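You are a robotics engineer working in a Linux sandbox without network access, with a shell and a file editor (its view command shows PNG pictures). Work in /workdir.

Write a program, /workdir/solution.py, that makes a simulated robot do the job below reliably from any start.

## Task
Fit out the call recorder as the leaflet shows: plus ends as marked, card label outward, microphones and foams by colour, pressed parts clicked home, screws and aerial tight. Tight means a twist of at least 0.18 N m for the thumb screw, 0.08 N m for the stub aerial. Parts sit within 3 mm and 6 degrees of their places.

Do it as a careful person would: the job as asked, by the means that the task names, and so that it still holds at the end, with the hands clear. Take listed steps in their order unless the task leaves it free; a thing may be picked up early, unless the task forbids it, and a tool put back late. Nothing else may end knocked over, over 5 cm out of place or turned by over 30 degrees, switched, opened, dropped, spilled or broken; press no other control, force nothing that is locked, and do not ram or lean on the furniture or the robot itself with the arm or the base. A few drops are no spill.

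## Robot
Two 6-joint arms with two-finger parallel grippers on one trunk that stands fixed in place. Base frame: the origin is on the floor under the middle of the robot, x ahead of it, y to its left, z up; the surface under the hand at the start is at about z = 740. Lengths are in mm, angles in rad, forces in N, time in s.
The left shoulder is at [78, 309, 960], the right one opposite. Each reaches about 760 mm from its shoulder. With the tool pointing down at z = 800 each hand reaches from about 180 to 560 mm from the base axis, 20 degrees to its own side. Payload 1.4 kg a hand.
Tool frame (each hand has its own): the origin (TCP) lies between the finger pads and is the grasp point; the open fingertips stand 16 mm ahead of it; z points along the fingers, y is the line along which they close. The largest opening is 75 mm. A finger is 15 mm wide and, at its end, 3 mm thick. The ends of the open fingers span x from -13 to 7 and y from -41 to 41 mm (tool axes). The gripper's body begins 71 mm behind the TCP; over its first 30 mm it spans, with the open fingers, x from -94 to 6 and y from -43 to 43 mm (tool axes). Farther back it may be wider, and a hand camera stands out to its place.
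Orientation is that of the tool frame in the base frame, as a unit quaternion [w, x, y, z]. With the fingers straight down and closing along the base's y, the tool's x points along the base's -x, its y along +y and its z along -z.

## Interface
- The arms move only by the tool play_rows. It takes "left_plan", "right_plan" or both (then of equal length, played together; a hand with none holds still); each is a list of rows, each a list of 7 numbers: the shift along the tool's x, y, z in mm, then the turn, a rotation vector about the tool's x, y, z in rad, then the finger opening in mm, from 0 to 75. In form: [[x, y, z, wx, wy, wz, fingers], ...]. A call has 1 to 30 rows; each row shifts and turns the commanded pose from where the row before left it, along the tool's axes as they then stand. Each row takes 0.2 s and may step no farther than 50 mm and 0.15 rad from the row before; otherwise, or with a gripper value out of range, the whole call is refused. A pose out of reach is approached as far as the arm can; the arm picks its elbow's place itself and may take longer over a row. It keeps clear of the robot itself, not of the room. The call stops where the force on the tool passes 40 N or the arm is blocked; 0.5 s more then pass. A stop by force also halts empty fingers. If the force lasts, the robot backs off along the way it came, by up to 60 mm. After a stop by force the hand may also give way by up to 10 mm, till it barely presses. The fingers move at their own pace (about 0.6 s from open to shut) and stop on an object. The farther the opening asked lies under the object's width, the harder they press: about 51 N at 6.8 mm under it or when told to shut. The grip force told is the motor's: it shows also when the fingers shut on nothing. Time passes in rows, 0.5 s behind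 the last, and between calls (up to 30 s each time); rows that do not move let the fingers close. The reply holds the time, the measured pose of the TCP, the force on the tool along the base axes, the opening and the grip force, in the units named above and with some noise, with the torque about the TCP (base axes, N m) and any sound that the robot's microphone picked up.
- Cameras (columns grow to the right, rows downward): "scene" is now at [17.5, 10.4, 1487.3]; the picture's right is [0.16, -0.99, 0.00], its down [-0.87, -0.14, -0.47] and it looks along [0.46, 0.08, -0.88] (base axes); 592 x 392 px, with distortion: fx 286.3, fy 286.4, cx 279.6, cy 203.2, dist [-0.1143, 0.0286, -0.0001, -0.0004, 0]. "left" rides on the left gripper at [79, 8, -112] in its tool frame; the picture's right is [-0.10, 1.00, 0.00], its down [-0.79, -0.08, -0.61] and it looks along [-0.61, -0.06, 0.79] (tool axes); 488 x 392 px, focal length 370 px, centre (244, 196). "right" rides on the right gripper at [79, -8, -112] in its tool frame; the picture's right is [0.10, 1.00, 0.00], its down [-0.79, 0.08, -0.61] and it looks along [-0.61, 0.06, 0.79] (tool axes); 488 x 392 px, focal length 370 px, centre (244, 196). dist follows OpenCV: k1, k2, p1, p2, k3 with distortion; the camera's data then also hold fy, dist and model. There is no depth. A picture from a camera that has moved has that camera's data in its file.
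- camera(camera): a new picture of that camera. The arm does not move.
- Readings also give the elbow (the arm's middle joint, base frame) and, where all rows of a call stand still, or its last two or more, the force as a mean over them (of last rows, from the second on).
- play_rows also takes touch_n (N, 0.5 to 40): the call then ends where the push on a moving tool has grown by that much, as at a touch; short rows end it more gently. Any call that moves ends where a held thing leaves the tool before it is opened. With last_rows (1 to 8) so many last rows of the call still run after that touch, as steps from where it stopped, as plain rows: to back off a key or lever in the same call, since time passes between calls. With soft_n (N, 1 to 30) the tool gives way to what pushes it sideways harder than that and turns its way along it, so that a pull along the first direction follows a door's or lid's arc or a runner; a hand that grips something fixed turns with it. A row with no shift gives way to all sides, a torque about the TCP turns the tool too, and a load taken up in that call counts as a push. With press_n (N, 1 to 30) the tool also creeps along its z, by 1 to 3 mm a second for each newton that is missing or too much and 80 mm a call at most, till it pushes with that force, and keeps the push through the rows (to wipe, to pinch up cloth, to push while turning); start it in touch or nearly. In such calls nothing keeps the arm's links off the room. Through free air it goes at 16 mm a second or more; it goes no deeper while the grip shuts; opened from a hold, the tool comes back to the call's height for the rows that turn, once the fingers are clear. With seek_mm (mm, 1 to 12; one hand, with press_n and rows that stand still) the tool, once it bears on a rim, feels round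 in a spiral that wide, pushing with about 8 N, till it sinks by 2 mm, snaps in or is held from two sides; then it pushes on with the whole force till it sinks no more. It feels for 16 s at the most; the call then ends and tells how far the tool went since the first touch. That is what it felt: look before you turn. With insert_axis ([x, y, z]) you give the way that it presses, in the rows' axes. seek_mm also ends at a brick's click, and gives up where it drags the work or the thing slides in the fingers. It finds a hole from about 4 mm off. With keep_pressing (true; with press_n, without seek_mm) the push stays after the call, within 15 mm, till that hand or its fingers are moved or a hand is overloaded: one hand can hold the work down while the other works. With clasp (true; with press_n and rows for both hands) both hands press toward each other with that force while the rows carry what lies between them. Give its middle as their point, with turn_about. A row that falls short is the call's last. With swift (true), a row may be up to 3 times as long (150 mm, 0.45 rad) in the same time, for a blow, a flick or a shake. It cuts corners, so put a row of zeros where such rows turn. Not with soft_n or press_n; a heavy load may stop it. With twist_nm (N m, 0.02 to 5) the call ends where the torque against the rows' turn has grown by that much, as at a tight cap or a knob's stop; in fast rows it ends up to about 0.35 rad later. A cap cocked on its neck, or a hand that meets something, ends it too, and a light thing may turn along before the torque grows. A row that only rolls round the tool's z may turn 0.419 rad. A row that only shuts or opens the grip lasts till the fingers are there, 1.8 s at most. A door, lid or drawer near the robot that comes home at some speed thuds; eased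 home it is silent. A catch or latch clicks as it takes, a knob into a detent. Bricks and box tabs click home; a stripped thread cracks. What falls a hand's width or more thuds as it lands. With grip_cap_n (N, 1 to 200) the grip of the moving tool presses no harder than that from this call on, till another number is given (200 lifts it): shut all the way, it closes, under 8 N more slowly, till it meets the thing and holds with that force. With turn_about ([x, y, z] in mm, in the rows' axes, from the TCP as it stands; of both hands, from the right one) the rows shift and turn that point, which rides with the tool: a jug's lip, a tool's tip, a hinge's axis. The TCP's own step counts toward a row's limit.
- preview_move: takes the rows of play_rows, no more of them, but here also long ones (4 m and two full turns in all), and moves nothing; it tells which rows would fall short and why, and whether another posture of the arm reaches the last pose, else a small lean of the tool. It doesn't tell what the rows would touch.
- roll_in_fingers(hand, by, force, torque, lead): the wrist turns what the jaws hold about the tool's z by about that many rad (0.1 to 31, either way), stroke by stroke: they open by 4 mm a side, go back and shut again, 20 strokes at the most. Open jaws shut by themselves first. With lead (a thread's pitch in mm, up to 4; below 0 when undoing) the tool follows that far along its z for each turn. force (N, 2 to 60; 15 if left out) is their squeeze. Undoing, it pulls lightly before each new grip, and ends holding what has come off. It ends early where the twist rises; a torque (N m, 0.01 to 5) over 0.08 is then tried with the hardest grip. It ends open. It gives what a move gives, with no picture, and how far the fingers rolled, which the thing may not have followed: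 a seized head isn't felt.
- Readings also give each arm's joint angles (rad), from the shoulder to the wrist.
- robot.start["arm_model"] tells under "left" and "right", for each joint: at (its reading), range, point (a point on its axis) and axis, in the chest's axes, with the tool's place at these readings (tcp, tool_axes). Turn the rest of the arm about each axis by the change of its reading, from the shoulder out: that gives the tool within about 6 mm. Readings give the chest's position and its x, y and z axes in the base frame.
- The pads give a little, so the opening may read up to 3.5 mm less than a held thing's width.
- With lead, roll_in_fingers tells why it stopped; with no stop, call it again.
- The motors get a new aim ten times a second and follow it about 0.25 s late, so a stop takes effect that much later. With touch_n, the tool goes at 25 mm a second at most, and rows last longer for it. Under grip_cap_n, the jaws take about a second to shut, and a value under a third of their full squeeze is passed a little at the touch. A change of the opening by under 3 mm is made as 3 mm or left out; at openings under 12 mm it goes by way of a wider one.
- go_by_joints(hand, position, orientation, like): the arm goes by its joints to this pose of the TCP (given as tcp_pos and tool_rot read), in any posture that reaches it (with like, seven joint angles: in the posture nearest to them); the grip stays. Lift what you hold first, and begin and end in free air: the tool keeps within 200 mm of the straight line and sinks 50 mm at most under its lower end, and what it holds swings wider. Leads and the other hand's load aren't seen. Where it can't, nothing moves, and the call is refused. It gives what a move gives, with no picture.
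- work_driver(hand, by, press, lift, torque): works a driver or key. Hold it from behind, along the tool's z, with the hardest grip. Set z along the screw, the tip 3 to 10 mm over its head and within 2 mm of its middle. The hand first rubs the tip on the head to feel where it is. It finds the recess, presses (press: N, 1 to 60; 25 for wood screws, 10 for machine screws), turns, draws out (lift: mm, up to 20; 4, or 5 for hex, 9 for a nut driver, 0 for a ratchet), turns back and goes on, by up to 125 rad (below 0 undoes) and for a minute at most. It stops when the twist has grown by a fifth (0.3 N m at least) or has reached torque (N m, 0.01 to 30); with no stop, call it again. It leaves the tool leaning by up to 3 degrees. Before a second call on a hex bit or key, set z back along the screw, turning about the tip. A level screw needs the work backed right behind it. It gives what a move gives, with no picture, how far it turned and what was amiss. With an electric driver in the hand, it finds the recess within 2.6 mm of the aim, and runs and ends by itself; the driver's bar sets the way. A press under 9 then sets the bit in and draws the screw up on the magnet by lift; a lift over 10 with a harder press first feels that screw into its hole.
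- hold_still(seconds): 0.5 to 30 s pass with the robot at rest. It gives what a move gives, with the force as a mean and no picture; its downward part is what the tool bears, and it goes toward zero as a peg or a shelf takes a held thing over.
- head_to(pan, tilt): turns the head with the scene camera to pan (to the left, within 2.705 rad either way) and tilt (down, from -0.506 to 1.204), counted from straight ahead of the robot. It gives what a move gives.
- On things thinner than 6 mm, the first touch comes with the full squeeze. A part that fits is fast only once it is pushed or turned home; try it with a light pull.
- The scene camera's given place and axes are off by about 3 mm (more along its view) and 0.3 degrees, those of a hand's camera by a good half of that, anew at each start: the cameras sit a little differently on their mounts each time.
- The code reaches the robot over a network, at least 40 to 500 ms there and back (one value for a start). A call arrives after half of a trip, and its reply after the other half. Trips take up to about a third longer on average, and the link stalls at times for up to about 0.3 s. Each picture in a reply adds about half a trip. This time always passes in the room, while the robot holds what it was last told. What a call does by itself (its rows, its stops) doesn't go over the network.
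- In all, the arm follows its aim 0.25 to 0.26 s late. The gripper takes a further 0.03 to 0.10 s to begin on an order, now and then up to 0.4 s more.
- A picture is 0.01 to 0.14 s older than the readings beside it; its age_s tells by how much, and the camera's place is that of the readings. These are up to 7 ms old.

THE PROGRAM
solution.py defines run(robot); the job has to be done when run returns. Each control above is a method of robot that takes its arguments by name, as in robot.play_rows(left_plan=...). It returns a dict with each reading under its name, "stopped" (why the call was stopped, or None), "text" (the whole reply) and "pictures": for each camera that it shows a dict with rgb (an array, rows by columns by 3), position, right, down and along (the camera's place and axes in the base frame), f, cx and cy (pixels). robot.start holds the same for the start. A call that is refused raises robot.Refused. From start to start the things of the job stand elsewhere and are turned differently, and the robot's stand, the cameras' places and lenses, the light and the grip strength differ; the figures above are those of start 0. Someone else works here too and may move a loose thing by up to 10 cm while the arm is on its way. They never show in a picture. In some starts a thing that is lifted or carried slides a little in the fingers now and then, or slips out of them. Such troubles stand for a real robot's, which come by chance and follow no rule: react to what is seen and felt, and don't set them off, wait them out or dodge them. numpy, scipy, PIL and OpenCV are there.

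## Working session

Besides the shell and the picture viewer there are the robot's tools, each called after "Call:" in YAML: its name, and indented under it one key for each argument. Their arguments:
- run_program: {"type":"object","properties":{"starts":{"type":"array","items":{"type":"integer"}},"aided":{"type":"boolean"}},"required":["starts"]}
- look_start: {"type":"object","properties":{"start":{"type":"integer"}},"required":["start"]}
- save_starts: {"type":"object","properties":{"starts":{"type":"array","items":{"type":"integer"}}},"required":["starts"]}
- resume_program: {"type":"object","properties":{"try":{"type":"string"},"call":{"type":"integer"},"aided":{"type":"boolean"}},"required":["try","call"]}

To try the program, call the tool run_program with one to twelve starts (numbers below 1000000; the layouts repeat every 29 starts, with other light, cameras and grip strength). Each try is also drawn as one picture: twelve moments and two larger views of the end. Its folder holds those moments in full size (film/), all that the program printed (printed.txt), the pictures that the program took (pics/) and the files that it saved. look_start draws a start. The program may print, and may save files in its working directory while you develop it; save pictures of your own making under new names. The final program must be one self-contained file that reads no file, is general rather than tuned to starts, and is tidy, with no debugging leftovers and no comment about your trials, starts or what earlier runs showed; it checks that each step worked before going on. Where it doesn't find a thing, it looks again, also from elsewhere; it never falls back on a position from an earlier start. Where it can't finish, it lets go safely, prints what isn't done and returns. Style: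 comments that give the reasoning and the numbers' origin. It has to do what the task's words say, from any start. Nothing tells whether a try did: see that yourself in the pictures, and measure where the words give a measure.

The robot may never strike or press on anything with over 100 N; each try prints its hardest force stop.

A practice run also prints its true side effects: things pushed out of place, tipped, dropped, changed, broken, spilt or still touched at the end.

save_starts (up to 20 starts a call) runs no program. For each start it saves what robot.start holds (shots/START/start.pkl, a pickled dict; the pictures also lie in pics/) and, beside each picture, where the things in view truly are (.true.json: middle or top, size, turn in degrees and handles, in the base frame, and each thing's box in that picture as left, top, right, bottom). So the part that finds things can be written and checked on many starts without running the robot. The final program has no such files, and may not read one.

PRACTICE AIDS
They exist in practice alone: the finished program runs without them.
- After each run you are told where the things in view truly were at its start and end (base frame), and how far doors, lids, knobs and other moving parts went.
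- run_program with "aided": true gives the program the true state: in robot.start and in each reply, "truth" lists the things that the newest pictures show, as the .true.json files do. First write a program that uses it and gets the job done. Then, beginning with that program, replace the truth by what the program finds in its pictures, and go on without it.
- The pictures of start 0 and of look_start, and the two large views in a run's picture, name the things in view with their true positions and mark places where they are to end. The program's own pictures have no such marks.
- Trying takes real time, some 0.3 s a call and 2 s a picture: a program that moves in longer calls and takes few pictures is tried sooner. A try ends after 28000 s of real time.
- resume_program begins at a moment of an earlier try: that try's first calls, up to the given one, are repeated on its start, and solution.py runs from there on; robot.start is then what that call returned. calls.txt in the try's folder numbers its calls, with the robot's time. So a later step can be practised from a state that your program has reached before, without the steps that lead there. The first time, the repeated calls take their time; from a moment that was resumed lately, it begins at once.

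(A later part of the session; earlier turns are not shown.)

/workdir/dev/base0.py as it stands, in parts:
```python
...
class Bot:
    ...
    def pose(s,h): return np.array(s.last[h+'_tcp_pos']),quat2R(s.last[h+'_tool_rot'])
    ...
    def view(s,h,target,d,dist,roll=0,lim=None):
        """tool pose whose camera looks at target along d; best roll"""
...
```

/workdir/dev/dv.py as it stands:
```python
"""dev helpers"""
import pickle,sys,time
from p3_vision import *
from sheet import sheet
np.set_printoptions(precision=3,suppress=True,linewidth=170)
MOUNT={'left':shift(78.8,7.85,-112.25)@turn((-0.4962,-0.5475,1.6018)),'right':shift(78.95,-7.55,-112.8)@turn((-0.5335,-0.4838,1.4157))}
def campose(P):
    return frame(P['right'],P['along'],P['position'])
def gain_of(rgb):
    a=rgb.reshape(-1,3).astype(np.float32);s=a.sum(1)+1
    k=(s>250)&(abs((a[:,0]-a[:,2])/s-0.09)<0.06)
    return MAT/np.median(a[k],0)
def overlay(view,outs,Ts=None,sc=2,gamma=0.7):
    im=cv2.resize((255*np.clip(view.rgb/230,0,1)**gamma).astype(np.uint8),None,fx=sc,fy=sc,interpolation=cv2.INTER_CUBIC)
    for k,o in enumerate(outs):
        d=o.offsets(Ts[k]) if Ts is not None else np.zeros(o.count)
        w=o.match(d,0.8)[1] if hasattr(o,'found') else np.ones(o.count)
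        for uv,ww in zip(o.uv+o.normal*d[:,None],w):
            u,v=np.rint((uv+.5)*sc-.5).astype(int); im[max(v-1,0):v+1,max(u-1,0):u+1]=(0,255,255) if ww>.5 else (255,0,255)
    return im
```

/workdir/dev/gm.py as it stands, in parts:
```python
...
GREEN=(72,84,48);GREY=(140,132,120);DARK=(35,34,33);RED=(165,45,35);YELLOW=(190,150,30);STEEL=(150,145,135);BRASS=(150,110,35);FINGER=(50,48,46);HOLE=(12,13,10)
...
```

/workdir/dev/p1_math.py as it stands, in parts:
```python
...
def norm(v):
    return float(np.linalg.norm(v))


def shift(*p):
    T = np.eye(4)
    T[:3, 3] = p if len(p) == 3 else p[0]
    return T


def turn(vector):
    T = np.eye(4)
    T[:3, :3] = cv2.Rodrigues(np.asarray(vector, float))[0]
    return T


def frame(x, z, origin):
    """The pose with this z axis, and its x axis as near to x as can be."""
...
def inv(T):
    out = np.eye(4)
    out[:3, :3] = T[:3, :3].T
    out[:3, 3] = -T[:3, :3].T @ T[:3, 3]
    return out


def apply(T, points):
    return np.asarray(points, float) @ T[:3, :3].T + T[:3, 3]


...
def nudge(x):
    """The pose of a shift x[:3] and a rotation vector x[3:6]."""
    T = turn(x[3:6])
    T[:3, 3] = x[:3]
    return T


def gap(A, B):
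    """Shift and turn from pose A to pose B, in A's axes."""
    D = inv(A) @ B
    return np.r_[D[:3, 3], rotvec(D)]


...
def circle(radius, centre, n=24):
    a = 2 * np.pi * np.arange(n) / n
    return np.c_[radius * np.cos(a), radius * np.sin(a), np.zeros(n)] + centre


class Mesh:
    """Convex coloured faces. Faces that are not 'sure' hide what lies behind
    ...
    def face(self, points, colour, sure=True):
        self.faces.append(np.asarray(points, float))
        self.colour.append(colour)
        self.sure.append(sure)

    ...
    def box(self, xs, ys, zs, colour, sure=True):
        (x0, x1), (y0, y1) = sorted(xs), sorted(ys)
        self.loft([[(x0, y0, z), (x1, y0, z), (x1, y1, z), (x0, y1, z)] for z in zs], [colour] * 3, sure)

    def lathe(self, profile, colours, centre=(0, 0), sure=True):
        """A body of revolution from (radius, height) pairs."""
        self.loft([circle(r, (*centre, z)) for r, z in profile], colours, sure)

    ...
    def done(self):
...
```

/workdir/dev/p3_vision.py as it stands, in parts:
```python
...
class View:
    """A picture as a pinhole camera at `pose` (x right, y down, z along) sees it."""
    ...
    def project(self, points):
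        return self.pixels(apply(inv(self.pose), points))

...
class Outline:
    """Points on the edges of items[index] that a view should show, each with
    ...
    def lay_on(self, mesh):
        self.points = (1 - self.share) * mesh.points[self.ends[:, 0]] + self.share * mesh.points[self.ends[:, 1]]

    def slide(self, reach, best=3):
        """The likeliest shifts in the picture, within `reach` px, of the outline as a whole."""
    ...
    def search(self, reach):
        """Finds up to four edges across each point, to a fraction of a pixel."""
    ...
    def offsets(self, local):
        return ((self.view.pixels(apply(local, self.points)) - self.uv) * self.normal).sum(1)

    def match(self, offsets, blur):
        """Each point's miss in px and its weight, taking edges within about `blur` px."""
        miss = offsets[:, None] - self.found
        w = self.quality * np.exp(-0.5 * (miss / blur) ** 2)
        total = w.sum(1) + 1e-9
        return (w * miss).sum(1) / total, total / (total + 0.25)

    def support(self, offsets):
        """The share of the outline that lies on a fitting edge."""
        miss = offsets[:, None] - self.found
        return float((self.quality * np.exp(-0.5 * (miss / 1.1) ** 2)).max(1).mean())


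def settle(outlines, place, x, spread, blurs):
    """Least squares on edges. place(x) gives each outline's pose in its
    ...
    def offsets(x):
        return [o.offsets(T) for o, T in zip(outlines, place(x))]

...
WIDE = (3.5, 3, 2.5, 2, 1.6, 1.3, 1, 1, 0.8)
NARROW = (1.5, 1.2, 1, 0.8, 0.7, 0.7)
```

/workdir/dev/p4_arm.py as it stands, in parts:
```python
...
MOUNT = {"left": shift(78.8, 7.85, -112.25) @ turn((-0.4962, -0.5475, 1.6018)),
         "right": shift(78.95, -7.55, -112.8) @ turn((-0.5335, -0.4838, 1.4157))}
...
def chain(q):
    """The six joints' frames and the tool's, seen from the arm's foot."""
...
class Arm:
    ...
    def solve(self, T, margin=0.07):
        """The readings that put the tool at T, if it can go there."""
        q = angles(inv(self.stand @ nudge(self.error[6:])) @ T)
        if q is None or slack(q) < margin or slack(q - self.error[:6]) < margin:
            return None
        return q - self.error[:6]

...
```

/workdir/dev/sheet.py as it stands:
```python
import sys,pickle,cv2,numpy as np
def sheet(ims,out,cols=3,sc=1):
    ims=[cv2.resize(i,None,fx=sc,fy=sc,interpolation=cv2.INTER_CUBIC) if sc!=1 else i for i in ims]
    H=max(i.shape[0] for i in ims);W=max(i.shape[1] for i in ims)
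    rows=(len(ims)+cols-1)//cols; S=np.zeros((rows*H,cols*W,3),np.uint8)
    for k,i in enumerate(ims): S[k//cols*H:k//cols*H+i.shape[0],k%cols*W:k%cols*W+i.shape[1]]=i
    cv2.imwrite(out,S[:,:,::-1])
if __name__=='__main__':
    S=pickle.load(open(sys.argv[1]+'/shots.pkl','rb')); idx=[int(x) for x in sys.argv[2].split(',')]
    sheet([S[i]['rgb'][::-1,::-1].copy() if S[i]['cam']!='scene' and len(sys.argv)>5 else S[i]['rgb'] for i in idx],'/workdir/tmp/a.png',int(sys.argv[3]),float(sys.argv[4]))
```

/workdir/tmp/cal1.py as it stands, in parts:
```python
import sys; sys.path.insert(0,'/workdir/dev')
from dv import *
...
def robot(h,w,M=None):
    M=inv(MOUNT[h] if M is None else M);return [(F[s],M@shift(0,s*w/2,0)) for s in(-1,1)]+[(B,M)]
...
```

View /workdir/tmp/a.png

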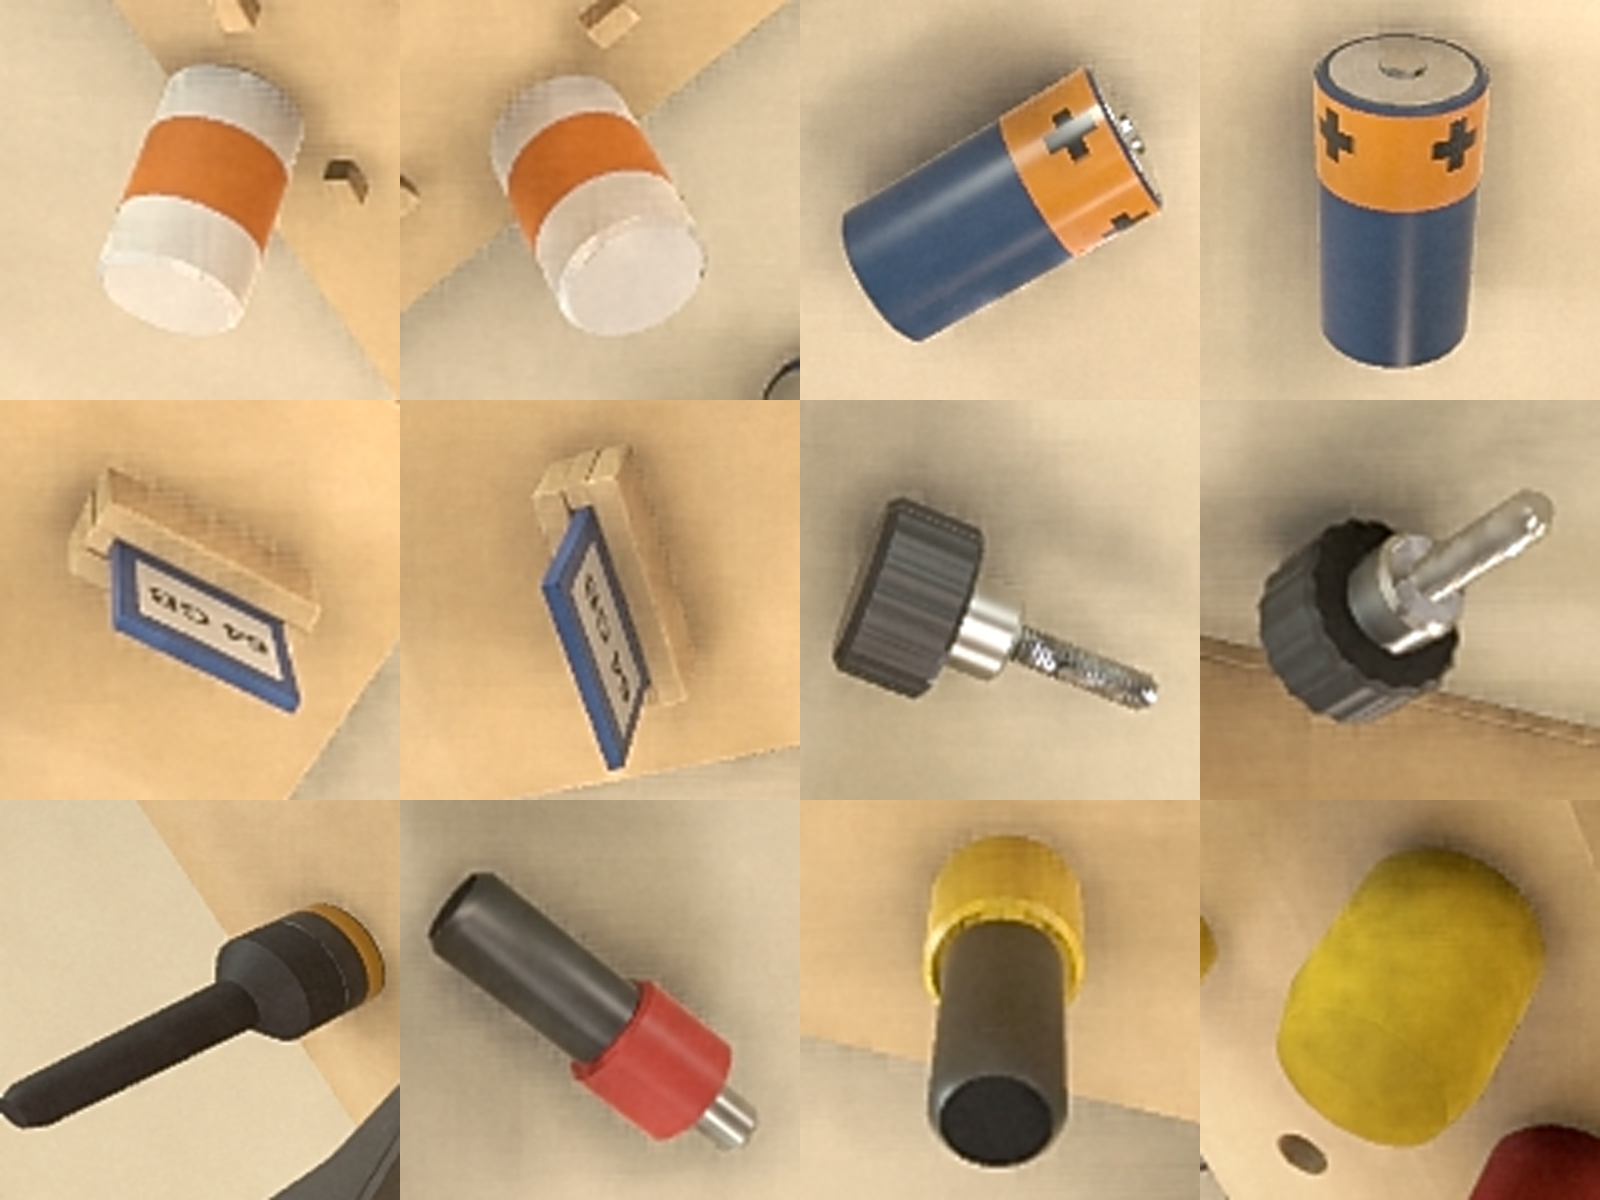

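View /workdir/tmp/b.png

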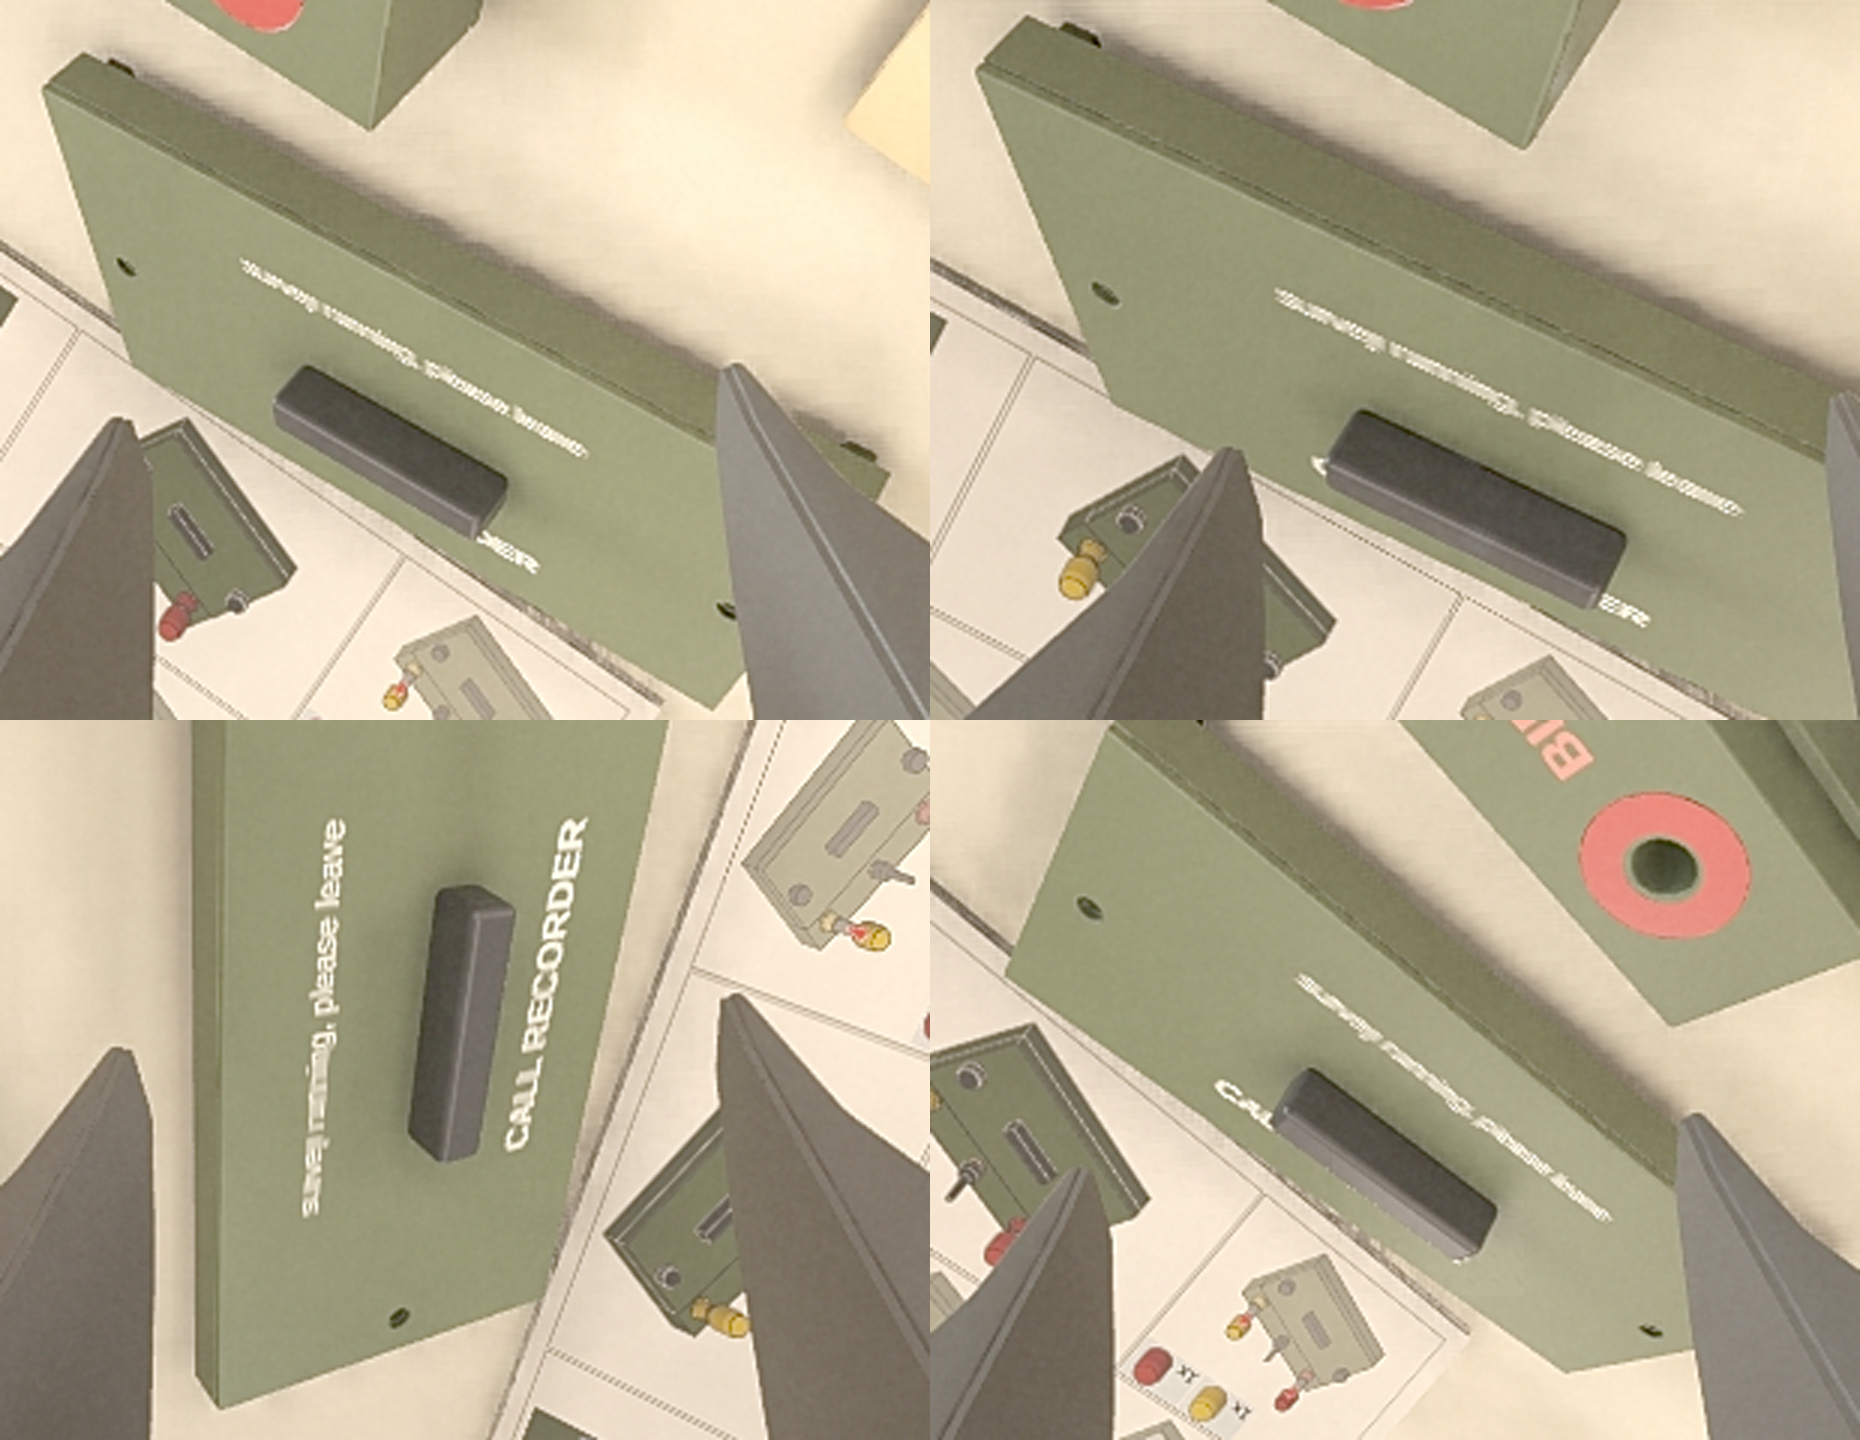

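```bash
cd /workdir
cat > dev/gm2.py <<'E'
from p1_math import *
import gm
from gm import GREEN,GREY,DARK,RED,YELLOW,STEEL,BRASS,HOLE
import pickle
BLUE=(45,58,85);ORANGE=(200,115,45);WHITE=(200,185,170);WOOD=(200,160,105);BLACK=(45,43,42);CARD=(50,70,120)
P=dict(
cell=dict(r=13,L=46.5,b=30.5,b2=45.8,ch=.7,er=11,nr=3,nz=48),
drier=dict(r=9.3,L=30,a=9,b=20,ch=.8,ch0=1),
screw=dict(r=12.3,L=46,h=32,ch=1.2,cr=6,c=24,sr=2.7,tip=1.5),
mic=dict(r=8,L=65,cr=10.4,c0=12,c1=30,pr=4.7,ch=1.3,cc=.8),
aerial=dict(r=10.4,b=4,h=18,h2=24,wr=4.5,L=69,tr=3,tl=3),
foam=dict(r=16,L=40,ch=4,cr=12,ch0=3,cr0=13.5),
card=dict(w=12,t=1.1,L=32,lw=10,l0=15,l1=29),
lid=dict(L=115,W=60,z0=7,z1=19,hl=35,hw=6,hz=41,hx=102.2,hr=3.3),
block=dict(L=120,W=60,H=30,sr=3.3,mr=5,hx=90,hy=30),
board=dict(L=110,W=65,H=9,cx=-78,cy=-35,cl=16,cw=5.5,cz=21))
def g(G): return type('g',(),G)
def cell(G):
    p=g(G);m=Mesh();m.lathe([(p.er,0),(p.r-p.ch,0),(p.r,p.ch),(p.r,p.b),(p.r,p.b2),(p.r-p.ch,p.L),(p.er,p.L)],[STEEL,BLUE,BLUE,BLUE,ORANGE,BLUE,BLUE,STEEL]);return m.done()
def drier(G):
    p=g(G);m=Mesh();m.lathe([(p.r-p.ch0,0),(p.r,p.ch0),(p.r,p.a),(p.r,p.b),(p.r,p.L-p.ch),(p.r-p.ch,p.L)],[WHITE,WHITE,WHITE,(190,90,35),WHITE,WHITE,WHITE]);return m.done()
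def screw(G):
    p=g(G);m=Mesh();S=(120,112,100)
    m.lathe([(p.sr-1,0),(p.sr,p.tip),(p.sr,p.c),(p.cr,p.c),(p.cr,p.h)],[S,S,S,S,S,None],sure=False)
    m.lathe([(p.r-p.ch,p.h),(p.r,p.h+p.ch),(p.r,p.L-p.ch),(p.r-p.ch,p.L)],[BLACK]*5);return m.done()
def mic(G,c=RED):
    p=g(G);m=Mesh();m.lathe([(p.pr-1,0),(p.pr,1),(p.pr,p.c0)],[STEEL]*3+[None],sure=False)
    m.lathe([(p.cr-p.cc,p.c0),(p.cr,p.c0+p.cc),(p.cr,p.c1-p.cc),(p.cr-p.cc,p.c1),(p.r,p.c1),(p.r,p.L-p.ch),(p.r-p.ch,p.L)],[c]*5+[(60,56,50)]*2+[DARK]);return m.done()
def aerial(G):
    p=g(G);m=Mesh();m.lathe([(p.r,0),(p.r,p.b),(p.r,p.h),(p.wr,p.h2),(p.wr,p.L-p.tl),(p.tr,p.L)],[BRASS,BRASS]+[DARK]*5);return m.done()
def foam(G,c=RED):
    p=g(G);m=Mesh();m.lathe([(p.cr0,0),(p.r,p.ch0),(p.r,p.L-p.ch),(p.cr,p.L)],[c]*5);return m.done()
def card(G):
    p=g(G);m=Mesh();m.box((-p.w,p.w),(-p.t,p.t),(0,p.L),CARD);y=-p.t-.1
    m.face([(-p.lw,y,p.l0),(p.lw,y,p.l0),(p.lw,y,p.l1),(-p.lw,y,p.l1)],WHITE);return m.done()
def lid(G):
    p=g(G);m=Mesh();m.box((-p.L,p.L),(-p.W,p.W),(p.z0,p.z1),GREEN);m.box((-p.hl,p.hl),(-p.hw,p.hw),(p.z1,p.hz),DARK)
    for s in(-1,1): m.face(circle(p.hr,(s*p.hx,0,p.z1+.1)),HOLE)
    return m.done()
def block(G):
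    p=g(G);m=Mesh();m.box((-p.L,p.L),(-p.W,p.W),(0,p.H),WOOD)
    for x,y,r in((1/3,-1,p.sr),(1,-1,p.sr),(-1,1,p.mr),(-1/3,1,p.mr)): m.face(circle(r,(x*p.hx,y*p.hy,p.H+.1)),(70,55,35))
    return m.done()
def board(G):
    p=g(G);m=Mesh();m.box((-p.L,p.L),(-p.W,p.W),(0,p.H),WOOD);m.box((p.cx-p.cl,p.cx+p.cl),(p.cy-p.cw,p.cy+p.cw),(p.H,p.cz),WOOD,False);return m.done()
CG=dict(gm.G,wall=30,t=2.8,floor=9,dy=38.8,slit=.9,z0=4.6,bx=102.2,bz=30.2,bin=92.15,bw=9.1,hr=3.07,sx=85.3,sy=60.3,sr=14,shr=6.1,studr=2.9,c0=-56,c1=8,py0=2,py1=-44,px0=-49.4,px1=14.8,pl=5.5,postx=19.55,posty=14.65,postz=22.9,postl=2.7,conx=26,cont=3,conz=29.5,rx=66,ry=2,rz=17.9,rri=9.9,rro=12.9,cx=66,cy=-46,cz=22,cw=5.5,sl=12.25)
P['case']=CG;case=gm.case
KIND={'recorder case':'case','drier canister':'drier','recorder lid':'lid','recorder cell':'cell','memory card':'card','thumb screw':'screw','stub aerial':'aerial','red microphone':'mic','yellow microphone':'mic','red foam windshield':'foam','yellow foam windshield':'foam','drilled block':'block','cell board':'board'}
def build(name,P):
    k=KIND[name];f=globals()[k]
    return f(P[k],YELLOW if 'yellow' in name else RED) if k in('mic','foam') else f(P[k])
E
python3 - <<'E'
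import json,glob
for s in (0,16,23,5):
    T=json.load(open(f'/workdir/shots/{s}/pics/000_scene.true.json'))
    T=T if isinstance(T,list) else T.get('things',T)
    print(s,[ {k:v for k,v in t.items() if k!='box'} for t in T if t['name'] in('cell board','memory card','drier canister') or t.get('tilt',0)>0])
E
ls shots/16/pics; python3 -c "
import pickle
S=pickle.load(open('runs/008_start16/shots.pkl','rb'))
print({t['name']:t for s in S for t in s['truth']}.keys())
print(S[0].keys())"
```

```text
0 [{'name': 'drier canister', 'centre': [427.0, 339.0, 749.0], 'size': [19.0, 19.0, 30.0], 'yaw': 90.0, 'tilt': 90, 'foot_top_z': [737.0, 762.0]}, {'name': 'memory card', 'centre': [480.0, 343.0, 765.0], 'size': [24.0, 2.0, 32.0], 'yaw': -90.0, 'tilt': 0, 'foot_top_z': [749.0, 781.0]}, {'name': 'thumb screw', 'centre': [332.0, -227.0, 753.0], 'size': [25.0, 25.0, 46.0], 'yaw': 68.0, 'tilt': 90, 'foot_top_z': [740.0, 765.0]}, {'name': 'thumb screw', 'centre': [266.0, -215.0, 749.0], 'size': [25.0, 25.0, 46.0], 'yaw': 66.0, 'tilt': 72, 'foot_top_z': [730.0, 768.0]}, {'name': 'red microphone', 'centre': [622.0, -176.0, 750.0], 'size': [21.0, 21.0, 65.0], 'yaw': 161.0, 'tilt': 94, 'foot_top_z': [736.0, 765.0]}, {'name': 'cell board', 'centre': [515.0, 265.0, 750.0], 'size': [220.0, 130.0, 21.0], 'yaw': -90.0, 'tilt': 0, 'foot_top_z': [740.0, 761.0]}]
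16 [{'name': 'drier canister', 'centre': [575.0, 297.0, 764.0], 'size': [19.0, 19.0, 30.0], 'yaw': 158.0, 'tilt': 0, 'foot_top_z': [749.0, 779.0]}, {'name': 'memory card', 'centre': [485.0, 371.0, 765.0], 'size': [24.0, 2.0, 32.0], 'yaw': -92.0, 'tilt': 0, 'foot_top_z': [749.0, 781.0]}, {'name': 'thumb screw', 'centre': [382.0, -355.0, 753.0], 'size': [25.0, 25.0, 46.0], 'yaw': -178.0, 'tilt': 90, 'foot_top_z': [740.0, 765.0]}, {'name': 'red microphone', 'centre': [615.0, -189.0, 750.0], 'size': [21.0, 21.0, 65.0], 'yaw': -155.0, 'tilt': 94, 'foot_top_z': [736.0, 765.0]}, {'name': 'cell board', 'centre': [517.0, 291.0, 750.0], 'size': [220.0, 130.0, 21.0], 'yaw': -92.0, 'tilt': 0, 'foot_top_z': [740.0, 761.0]}]
23 [{'name': 'drier canister', 'centre': [356.0, 312.0, 749.0], 'size': [19.0, 19.0, 30.0], 'yaw': 71.0, 'tilt': 90, 'foot_top_z': [739.0, 760.0]}, {'name': 'memory card', 'centre': [414.0, 302.0, 765.0], 'size': [24.0, 2.0, 32.0], 'yaw': -108.0, 'tilt': 0, 'foot_top_z': [749.0, 781.0]}, {'name': 'thumb screw', 'centre': [332.0, -301.0, 753.0], 'size': [25.0, 25.0, 46.0], 'yaw': 131.0, 'tilt': 90, 'foot_top_z': [740.0, 765.0]}, {'name': 'thumb screw', 'centre': [372.0, -468.0, 753.0], 'size': [25.0, 25.0, 46.0], 'yaw': -100.0, 'tilt': 90, 'foot_top_z': [740.0, 765.0]}, {'name': 'red microphone', 'centre': [568.0, -260.0, 750.0], 'size': [21.0, 21.0, 65.0], 'yaw': -3.0, 'tilt': 94, 'foot_top_z': [734.0, 767.0]}, {'name': 'yellow microphone', 'centre': [609.0, -323.0, 750.0], 'size': [21.0, 21.0, 65.0], 'yaw': 107.0, 'tilt': 94, 'foot_top_z': [736.0, 765.0]}]
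5 [{'name': 'drier canister', 'centre': [475.0, 329.0, 755.0], 'size': [19.0, 19.0, 30.0], 'yaw': -108.0, 'tilt': 0, 'foot_top_z': [740.0, 770.0]}, {'name': 'recorder cell', 'centre': [525.0, 326.0, 762.0], 'size': [48.0, 26.0, 26.0], 'yaw': -47.0, 'tilt': 17, 'foot_top_z': [746.0, 778.0]}, {'name': 'memory card', 'centre': [544.0, 394.0, 765.0], 'size': [24.0, 2.0, 32.0], 'yaw': -93.0, 'tilt': 0, 'foot_top_z': [749.0, 781.0]}, {'name': 'thumb screw', 'centre': [473.0, -362.0, 752.0], 'size': [25.0, 25.0, 46.0], 'yaw': -111.0, 'tilt': 90, 'foot_top_z': [734.0, 770.0]}, {'name': 'red microphone', 'centre': [719.0, -120.0, 750.0], 'size': [21.0, 21.0, 65.0], 'yaw': -79.0, 'tilt': 94, 'foot_top_z': [736.0, 765.0]}, {'name': 'yellow microphone', 'centre': [669.0, -234.0, 750.0], 'size': [21.0, 21.0, 65.0], 'yaw': -134.0, 'tilt': 94, 'foot_top_z': [736.0, 765.0]}]
000_left.json
000_left.png
000_left.true.json
000_right.json
000_right.png
000_right.true.json
000_scene.json
000_scene.png
000_scene.true.json
dict_keys(['recorder case', 'drier canister', 'recorder lid', 'recorder cell', 'memory card', 'thumb screw', 'stub aerial', 'red microphone', 'yellow microphone', 'red foam windshield', 'yellow foam windshield', 'drilled block', 'cell board'])
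dict_keys(['position', 'right', 'down', 'along', 'f', 'cx', 'cy', 'fy', 'dist', 'model', 'age_s', 'rgb', 'cam', 'tag', 'truth'])
```

```bash
cd /workdir; cat > tmp/cal3.py <<'E'
import sys; sys.path.insert(0,'/workdir/dev');sys.path.insert(0,'/workdir/tmp')
from dv import *
from p4_arm import *
import gm2,copy
from cal1 import robot
from scipy.optimize import least_squares
S=pickle.load(open('runs/008_start16/shots.pkl','rb'))
TR=S[0]['truth']+[dict(name='cell board',centre=[517,291,750],yaw=-92,tilt=0,size=[220,130,21],foot_top_z=[740,761])]
P=copy.deepcopy(gm2.P)
def cam(h,q,e): return shift(60,300 if h=='left' else -300,960)@nudge(e[6:])@chain(q+e[:6])[-1]@MOUNT[h]
gain={h:np.median([gain_of(s['rgb']) for s in S if s['cam']==h and s['tag'] in('recorder case','recorder cell','thumb screw','red microphone')],0) for h in('left','right')};print(gain)
V=[]
for s in S[1:]:
    h=s['cam'];v=View(s['rgb']*gain[h].astype(np.float32),369.7,(s['cx']-.5,s['cy']-.5),cam(h,s['q'],np.zeros(12)));v.robot=robot(h,75);v.h=h;v.q=s['q'];v.tag=s['tag'];V.append(v)
def pose0(t,az=0):
    c=np.array(t['centre']);y=np.radians(t['yaw'])
    if t['name']=='recorder cell': return frame(Z,(np.cos(y),np.sin(y),0),c)@shift(0,0,-24)
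    if t['tilt']>1: return shift(c)@turn(Z*az)@turn(Y*np.radians(t['tilt']))@shift(0,0,-t['size'][2]/2)
    return shift(c[0],c[1],t['foot_top_z'][0])@turn(Z*y)
names=[t['name'] for t in TR];M=[gm2.build(n,P) for n in names];T=[pose0(t) for t in TR]
def locate(view,k,reach=44):
    base=view.pose.copy();res=[];cands=[];it=[(M[k],T[k])]
    for roll in(-.05,0,.05):
        view.pose=base@turn((0,0,roll));o=Outline(view,it,0,reach)
        cands+=[(sc,roll,d) for sc,d in o.slide(reach,2)]
    for sc,roll,d in sorted(cands,key=lambda c:-c[0])[:3]:
        view.pose=base@turn((0,0,roll))@turn((d[1]/view.f,-d[0]/view.f,0))
        for bl,r in((WIDE,8),(WIDE[2:],5),(NARROW,3)):
            o=Outline(view,it,0);o.search(r);Pp=view.pose
            x,sup,C=settle([o],lambda x:[inv(Pp@nudge(x))@T[k]],np.zeros(6),[8]*3+[.05]*3,bl);view.pose=Pp@nudge(x)
        res.append((sup[0],view.pose,o))
    res.sort(key=lambda r:-r[0]);view.pose=res[0][1];return res[0][0]
E={}
for h in('left','right'):
    vs=[v for v in V if v.h==h and v.tag=='recorder case'];print([round(locate(v,0),2) for v in vs])
    r=least_squares(lambda e:np.r_[np.concatenate([gap(cam(h,v.q,e),v.pose)/([1]*3+[.004]*3) for v in vs]),e/([.03]*6+[5]*3+[.01]*3)],np.zeros(12),x_scale=[.03]*6+[5]*3+[.01]*3);E[h]=r.x;print(r.x,r.cost)
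for v in V: v.pose=cam(v.h,v.q,E[v.h])
for k,t in enumerate(TR):
    if t['tilt']>1:
        v=min(V,key=lambda v:norm(v.project(t['centre'])-(240,150))+1e3*(v.tag!=t['name']));best=[]
        for az in np.arange(0,6.28,.1):
            o=Outline(v,[(M[k],pose0(t,az))],0,16);best.append((o.slide(16,1)[0][0],az))
        T[k]=pose0(t,max(best)[1]);print(t['name'],max(best))
free=[(k,p) for k in P if k!='case' for p in P[k]]+[('case',p) for p in 'wall dy deck W t floor bz z0'.split()]
fixed={('lid','L'),('block','L'),('board','L'),('foam','L')};free=[f for f in free if f not in fixed]
nV,nT=len(V),len(T);D=np.zeros((nV,6));dT=np.zeros((nT,6));T0=[t.copy() for t in T]
def spreadT(t):
    if t['name']=='recorder cell' or t['tilt']>1: return [.5,.5,1,.03,.03,.001]
    return [.4,.4,.3 if t['size'][0]<100 else .05,.005 if t['size'][0]<100 else .0005,.005 if t['size'][0]<100 else .0005,.006]
sp=np.r_[[.03]*6+[5]*3+[.01]*3,[.03]*6+[5]*3+[.01]*3,np.tile([.6]*3+[.003]*3,nV),np.concatenate([spreadT(t) for t in TR]),[2.]*len(free)];n=len(sp);oV=24;oT=oV+6*nV;oP=oT+6*nT
for it,(reach,blur) in enumerate([(9,4),(8,3.5),(7,3),(6,2.5),(5,2),(4,1.6),(4,1.3),(3,1),(3,.9),(3,.8),(3,.8)]):
    M=[gm2.build(nm,P) for nm in names];dM={}
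    shape=it>1
    for j,(kk,p) in enumerate(free if shape else []):
        P[kk][p]+=.01;dM[j]=gm2.build([nm for nm in names if gm2.KIND[nm]==kk][0],P);P[kk][p]-=.01
    x=np.r_[E['left'],E['right'],D.ravel(),dT.ravel(),np.zeros(len(free))];H=np.diag(sp**-2);g=x/sp**2;sups={};T=[a@nudge(b) for a,b in zip(T0,dT)];items=list(zip(M,T))
    for i,v in enumerate(V):
        e=E[v.h];v.pose=cam(v.h,v.q,e)@nudge(D[i]);v.outs=[]
        dE=np.diag([1e-5]*6+[1e-3]*3+[1e-5]*3);JE=np.array([gap(v.pose,cam(v.h,v.q,e+d)@nudge(D[i]))/d.sum() for d in dE]).T
        vis=[k for k in range(nT) if apply(inv(v.pose),T[k][:3,3])[2]>40 and np.all(np.abs(v.project(T[k][:3,3])-(244,196))<(244+(150 if TR[k]['size'][0]>100 else 0)))]
        for k in vis:
            o=Outline(v,[items[j] for j in vis],vis.index(k),most=250)
            if o.count<15: continue
            o.search(reach);L=inv(v.pose)@T[k];now=o.offsets(L);miss,w=o.match(now,blur);w=w/(1+blur**2);sups.setdefault(names[k],[]).append(o.support(now));v.outs.append(o)
            eps=np.diag([1e-3]*3+[1e-5]*3)
            Jc=np.array([(o.offsets(inv(nudge(d))@L)-now)/d.sum() for d in eps]).T;Jt=np.array([(o.offsets(L@nudge(d))-now)/d.sum() for d in eps]).T
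            js=[j for j in dM if free[j][0]==gm2.KIND[names[k]]];Jp=[]
            for j in js: o.lay_on(dM[j]);Jp.append((o.offsets(L)-now)/.01)
            J=np.c_[Jc@JE,Jc,Jt,np.array(Jp).reshape(-1,o.count).T];idx=np.r_[np.arange(12)+(12 if v.h=='right' else 0),oV+6*i+np.arange(6),oT+6*k+np.arange(6),oP+np.array(js,int)]
            H[np.ix_(idx,idx)]+=J.T@(J*w[:,None]);g[idx]+=J.T@(w*miss)
    dx=-np.linalg.solve(H,g);E['left']=E['left']+dx[:12];E['right']=E['right']+dx[12:24];D+=dx[oV:oT].reshape(-1,6);dT+=dx[oT:oP].reshape(-1,6)
    for j,(kk,p) in enumerate(free): P[kk][p]=float(P[kk][p]+dx[oP+j])
    print(it,{k.split()[-1][:5]:round(float(np.mean(s)),2) for k,s in sups.items()},flush=True)
for k in P: print(k,{p:round(x,2) for p,x in P[k].items() if (k,p) in free})
print(D.std(0),E);
for nm,d in zip(names,dT): print(nm,d)
pickle.dump((P,[v.pose for v in V],T,names,gain),open('tmp/cal3.pkl','wb'))
sheet([overlay(V[i-1],V[i-1].outs) for i in(7,11,22,30,38,44)],'tmp/a.png',2)
E
time python3 tmp/cal3.py
```

```text
{'left': array([0.828, 0.865, 0.895], dtype=float32), 'right': array([0.863, 0.902, 0.944], dtype=float32)}
[0.73, 0.73, 0.7, 0.74]
[-0.005 -0.004  0.018 -0.003  0.01   0.001  4.383 -3.971 -1.351  0.006 -0.013 -0.001] 14.725140078660875
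[0.7, 0.75, 0.72, 0.75]
[-0.012  0.014  0.     0.039  0.044  0.068 10.511  0.517  2.136 -0.004 -0.008 -0.001] 12.77061546876442
thumb screw (0.6170598864555359, np.float64(0.0))
red microphone (0.735512375831604, np.float64(2.4000000000000004))
0 {'case': 0.37, 'aeria': 0.27, 'micro': 0.26, 'winds': 0.2, 'block': 0.18, 'lid': 0.17, 'cell': 0.24, 'board': 0.23, 'canis': 0.14, 'card': 0.11, 'screw': 0.32}
1 {'case': 0.53, 'aeria': 0.62, 'micro': 0.44, 'winds': 0.25, 'block': 0.31, 'lid': 0.25, 'cell': 0.32, 'board': 0.3, 'canis': 0.17, 'card': 0.17, 'screw': 0.55}
2 {'case': 0.58, 'screw': 0.59, 'aeria': 0.66, 'micro': 0.47, 'winds': 0.26, 'block': 0.34, 'lid': 0.28, 'cell': 0.39, 'board': 0.32, 'canis': 0.22, 'card': 0.21}
3 {'case': 0.6, 'screw': 0.67, 'aeria': 0.72, 'micro': 0.52, 'winds': 0.38, 'block': 0.37, 'lid': 0.33, 'cell': 0.49, 'board': 0.39, 'canis': 0.3, 'card': 0.3}
4 {'case': 0.6, 'screw': 0.64, 'aeria': 0.73, 'micro': 0.54, 'winds': 0.44, 'block': 0.38, 'lid': 0.38, 'cell': 0.53, 'board': 0.43, 'canis': 0.33, 'card': 0.35}
5 {'case': 0.61, 'screw': 0.64, 'aeria': 0.74, 'micro': 0.54, 'winds': 0.46, 'block': 0.38, 'lid': 0.45, 'cell': 0.53, 'board': 0.47, 'canis': 0.37, 'card': 0.37}
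6 {'case': 0.63, 'screw': 0.65, 'aeria': 0.74, 'micro': 0.54, 'winds': 0.47, 'block': 0.39, 'lid': 0.52, 'cell': 0.55, 'board': 0.5, 'canis': 0.39, 'card': 0.37}
7 {'case': 0.63, 'screw': 0.65, 'aeria': 0.75, 'micro': 0.54, 'winds': 0.47, 'block': 0.4, 'lid': 0.54, 'cell': 0.54, 'board': 0.51, 'canis': 0.4, 'card': 0.37}
8 {'case': 0.63, 'screw': 0.64, 'aeria': 0.75, 'micro': 0.54, 'winds': 0.47, 'block': 0.4, 'lid': 0.56, 'cell': 0.55, 'board': 0.51, 'canis': 0.41, 'card': 0.37}
9 {'case': 0.63, 'screw': 0.63, 'aeria': 0.75, 'micro': 0.54, 'winds': 0.48, 'block': 0.41, 'lid': 0.57, 'cell': 0.55, 'board': 0.51, 'canis': 0.42, 'card': 0.38}
10 {'case': 0.64, 'screw': 0.63, 'aeria': 0.75, 'micro': 0.54, 'winds': 0.48, 'block': 0.41, 'lid': 0.58, 'cell': 0.57, 'board': 0.52, 'canis': 0.42, 'card': 0.39}
cell {'r': 12.79, 'L': 47.81, 'b': 31.61, 'b2': 47.5, 'ch': -0.18, 'er': 10.84, 'nr': 3.0, 'nz': 48.0}
drier {'r': 9.57, 'L': 28.77, 'a': 8.44, 'b': 20.35, 'ch': -0.01, 'ch0': -0.52}
screw {'r': 12.74, 'L': 45.25, 'h': 32.97, 'ch': 0.05, 'cr': 6.0, 'c': 24.0, 'sr': 2.7, 'tip': 1.5}
mic {'r': 7.8, 'L': 65.79, 'cr': 10.18, 'c0': 13.0, 'c1': 32.07, 'pr': 4.7, 'ch': 1.67, 'cc': -0.11}
aerial {'r': 10.43, 'b': 4.79, 'h': 20.04, 'h2': 26.99, 'wr': 4.39, 'L': 68.31, 'tr': 3.47, 'tl': 8.42}
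foam {'r': 15.91, 'ch': 7.91, 'cr': 13.56, 'ch0': 6.08, 'cr0': 10.88}
card {'w': 12.2, 't': 1.13, 'L': 31.38, 'lw': 9.88, 'l0': 14.48, 'l1': 29.09}
lid {'W': 60.02, 'z0': 5.88, 'z1': 22.92, 'hl': 34.26, 'hw': 4.98, 'hz': 40.99, 'hx': 102.25, 'hr': 3.48}
block {'W': 60.43, 'H': 30.05, 'sr': 3.79, 'mr': 5.75, 'hx': 90.2, 'hy': 30.11}
board {'W': 65.11, 'H': 8.66, 'cx': -78.0, 'cy': -35.0, 'cl': 16.0, 'cw': 5.5, 'cz': 21.0}
case {'W': 80.84, 'wall': 28.19, 'deck': 40.45, 'dy': 38.89, 't': 2.88, 'floor': 7.21, 'bz': 28.71, 'z0': 3.0}
[0.846 0.549 0.716 0.003 0.003 0.002] {'left': array([-0.003,  0.019, -0.009, -0.003,  0.012,  0.002,  0.288, -1.091,  0.639,  0.005, -0.008, -0.   ]), 'right': array([-0.013,  0.013, -0.005,  0.044,  0.042,  0.069,  9.634,  1.165, -1.796, -0.003, -0.008, -0.001])}
recorder case [ 0.279 -0.274 -0.085  0.    -0.     0.001]
drier canister [-0.05  -0.213  0.167 -0.008  0.003 -0.   ]
recorder lid [ 0.535 -0.551  0.    -0.    -0.     0.004]
recorder cell [ 0.325  0.202  0.276 -0.005  0.014 -0.   ]
recorder cell [-0.956  0.764  0.227 -0.007  0.032 -0.   ]
recorder cell [ 0.509  1.232 -0.284  0.004  0.015  0.   ]
recorder cell [ 0.1    0.057 -0.199 -0.007  0.003  0.   ]
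memory card [-0.247  0.622 -0.006  0.001 -0.002 -0.003]
thumb screw [ 0.626 -0.162  0.099  0.01   0.004  0.   ]
thumb screw [ 0.    -0.65  -1.114 -0.009 -0.013 -0.   ]
stub aerial [ 0.255 -0.199  0.742 -0.     0.001  0.   ]
red microphone [-1.301 -2.283 -0.526 -0.057  0.011 -0.   ]
yellow microphone [ 0.074 -0.337  0.047 -0.    -0.001  0.001]
red foam windshield [ 0.483 -0.125 -2.9    0.     0.004  0.002]
yellow foam windshield [ 0.606 -0.232 -3.174  0.003  0.002  0.   ]
drilled block [ 0.908 -0.265  0.156 -0.001  0.    -0.002]
cell board [-0.884  0.251  0.056 -0.    -0.    -0.002]
real	0m39.217s
user	0m38.772s
sys	0m0.688s
```

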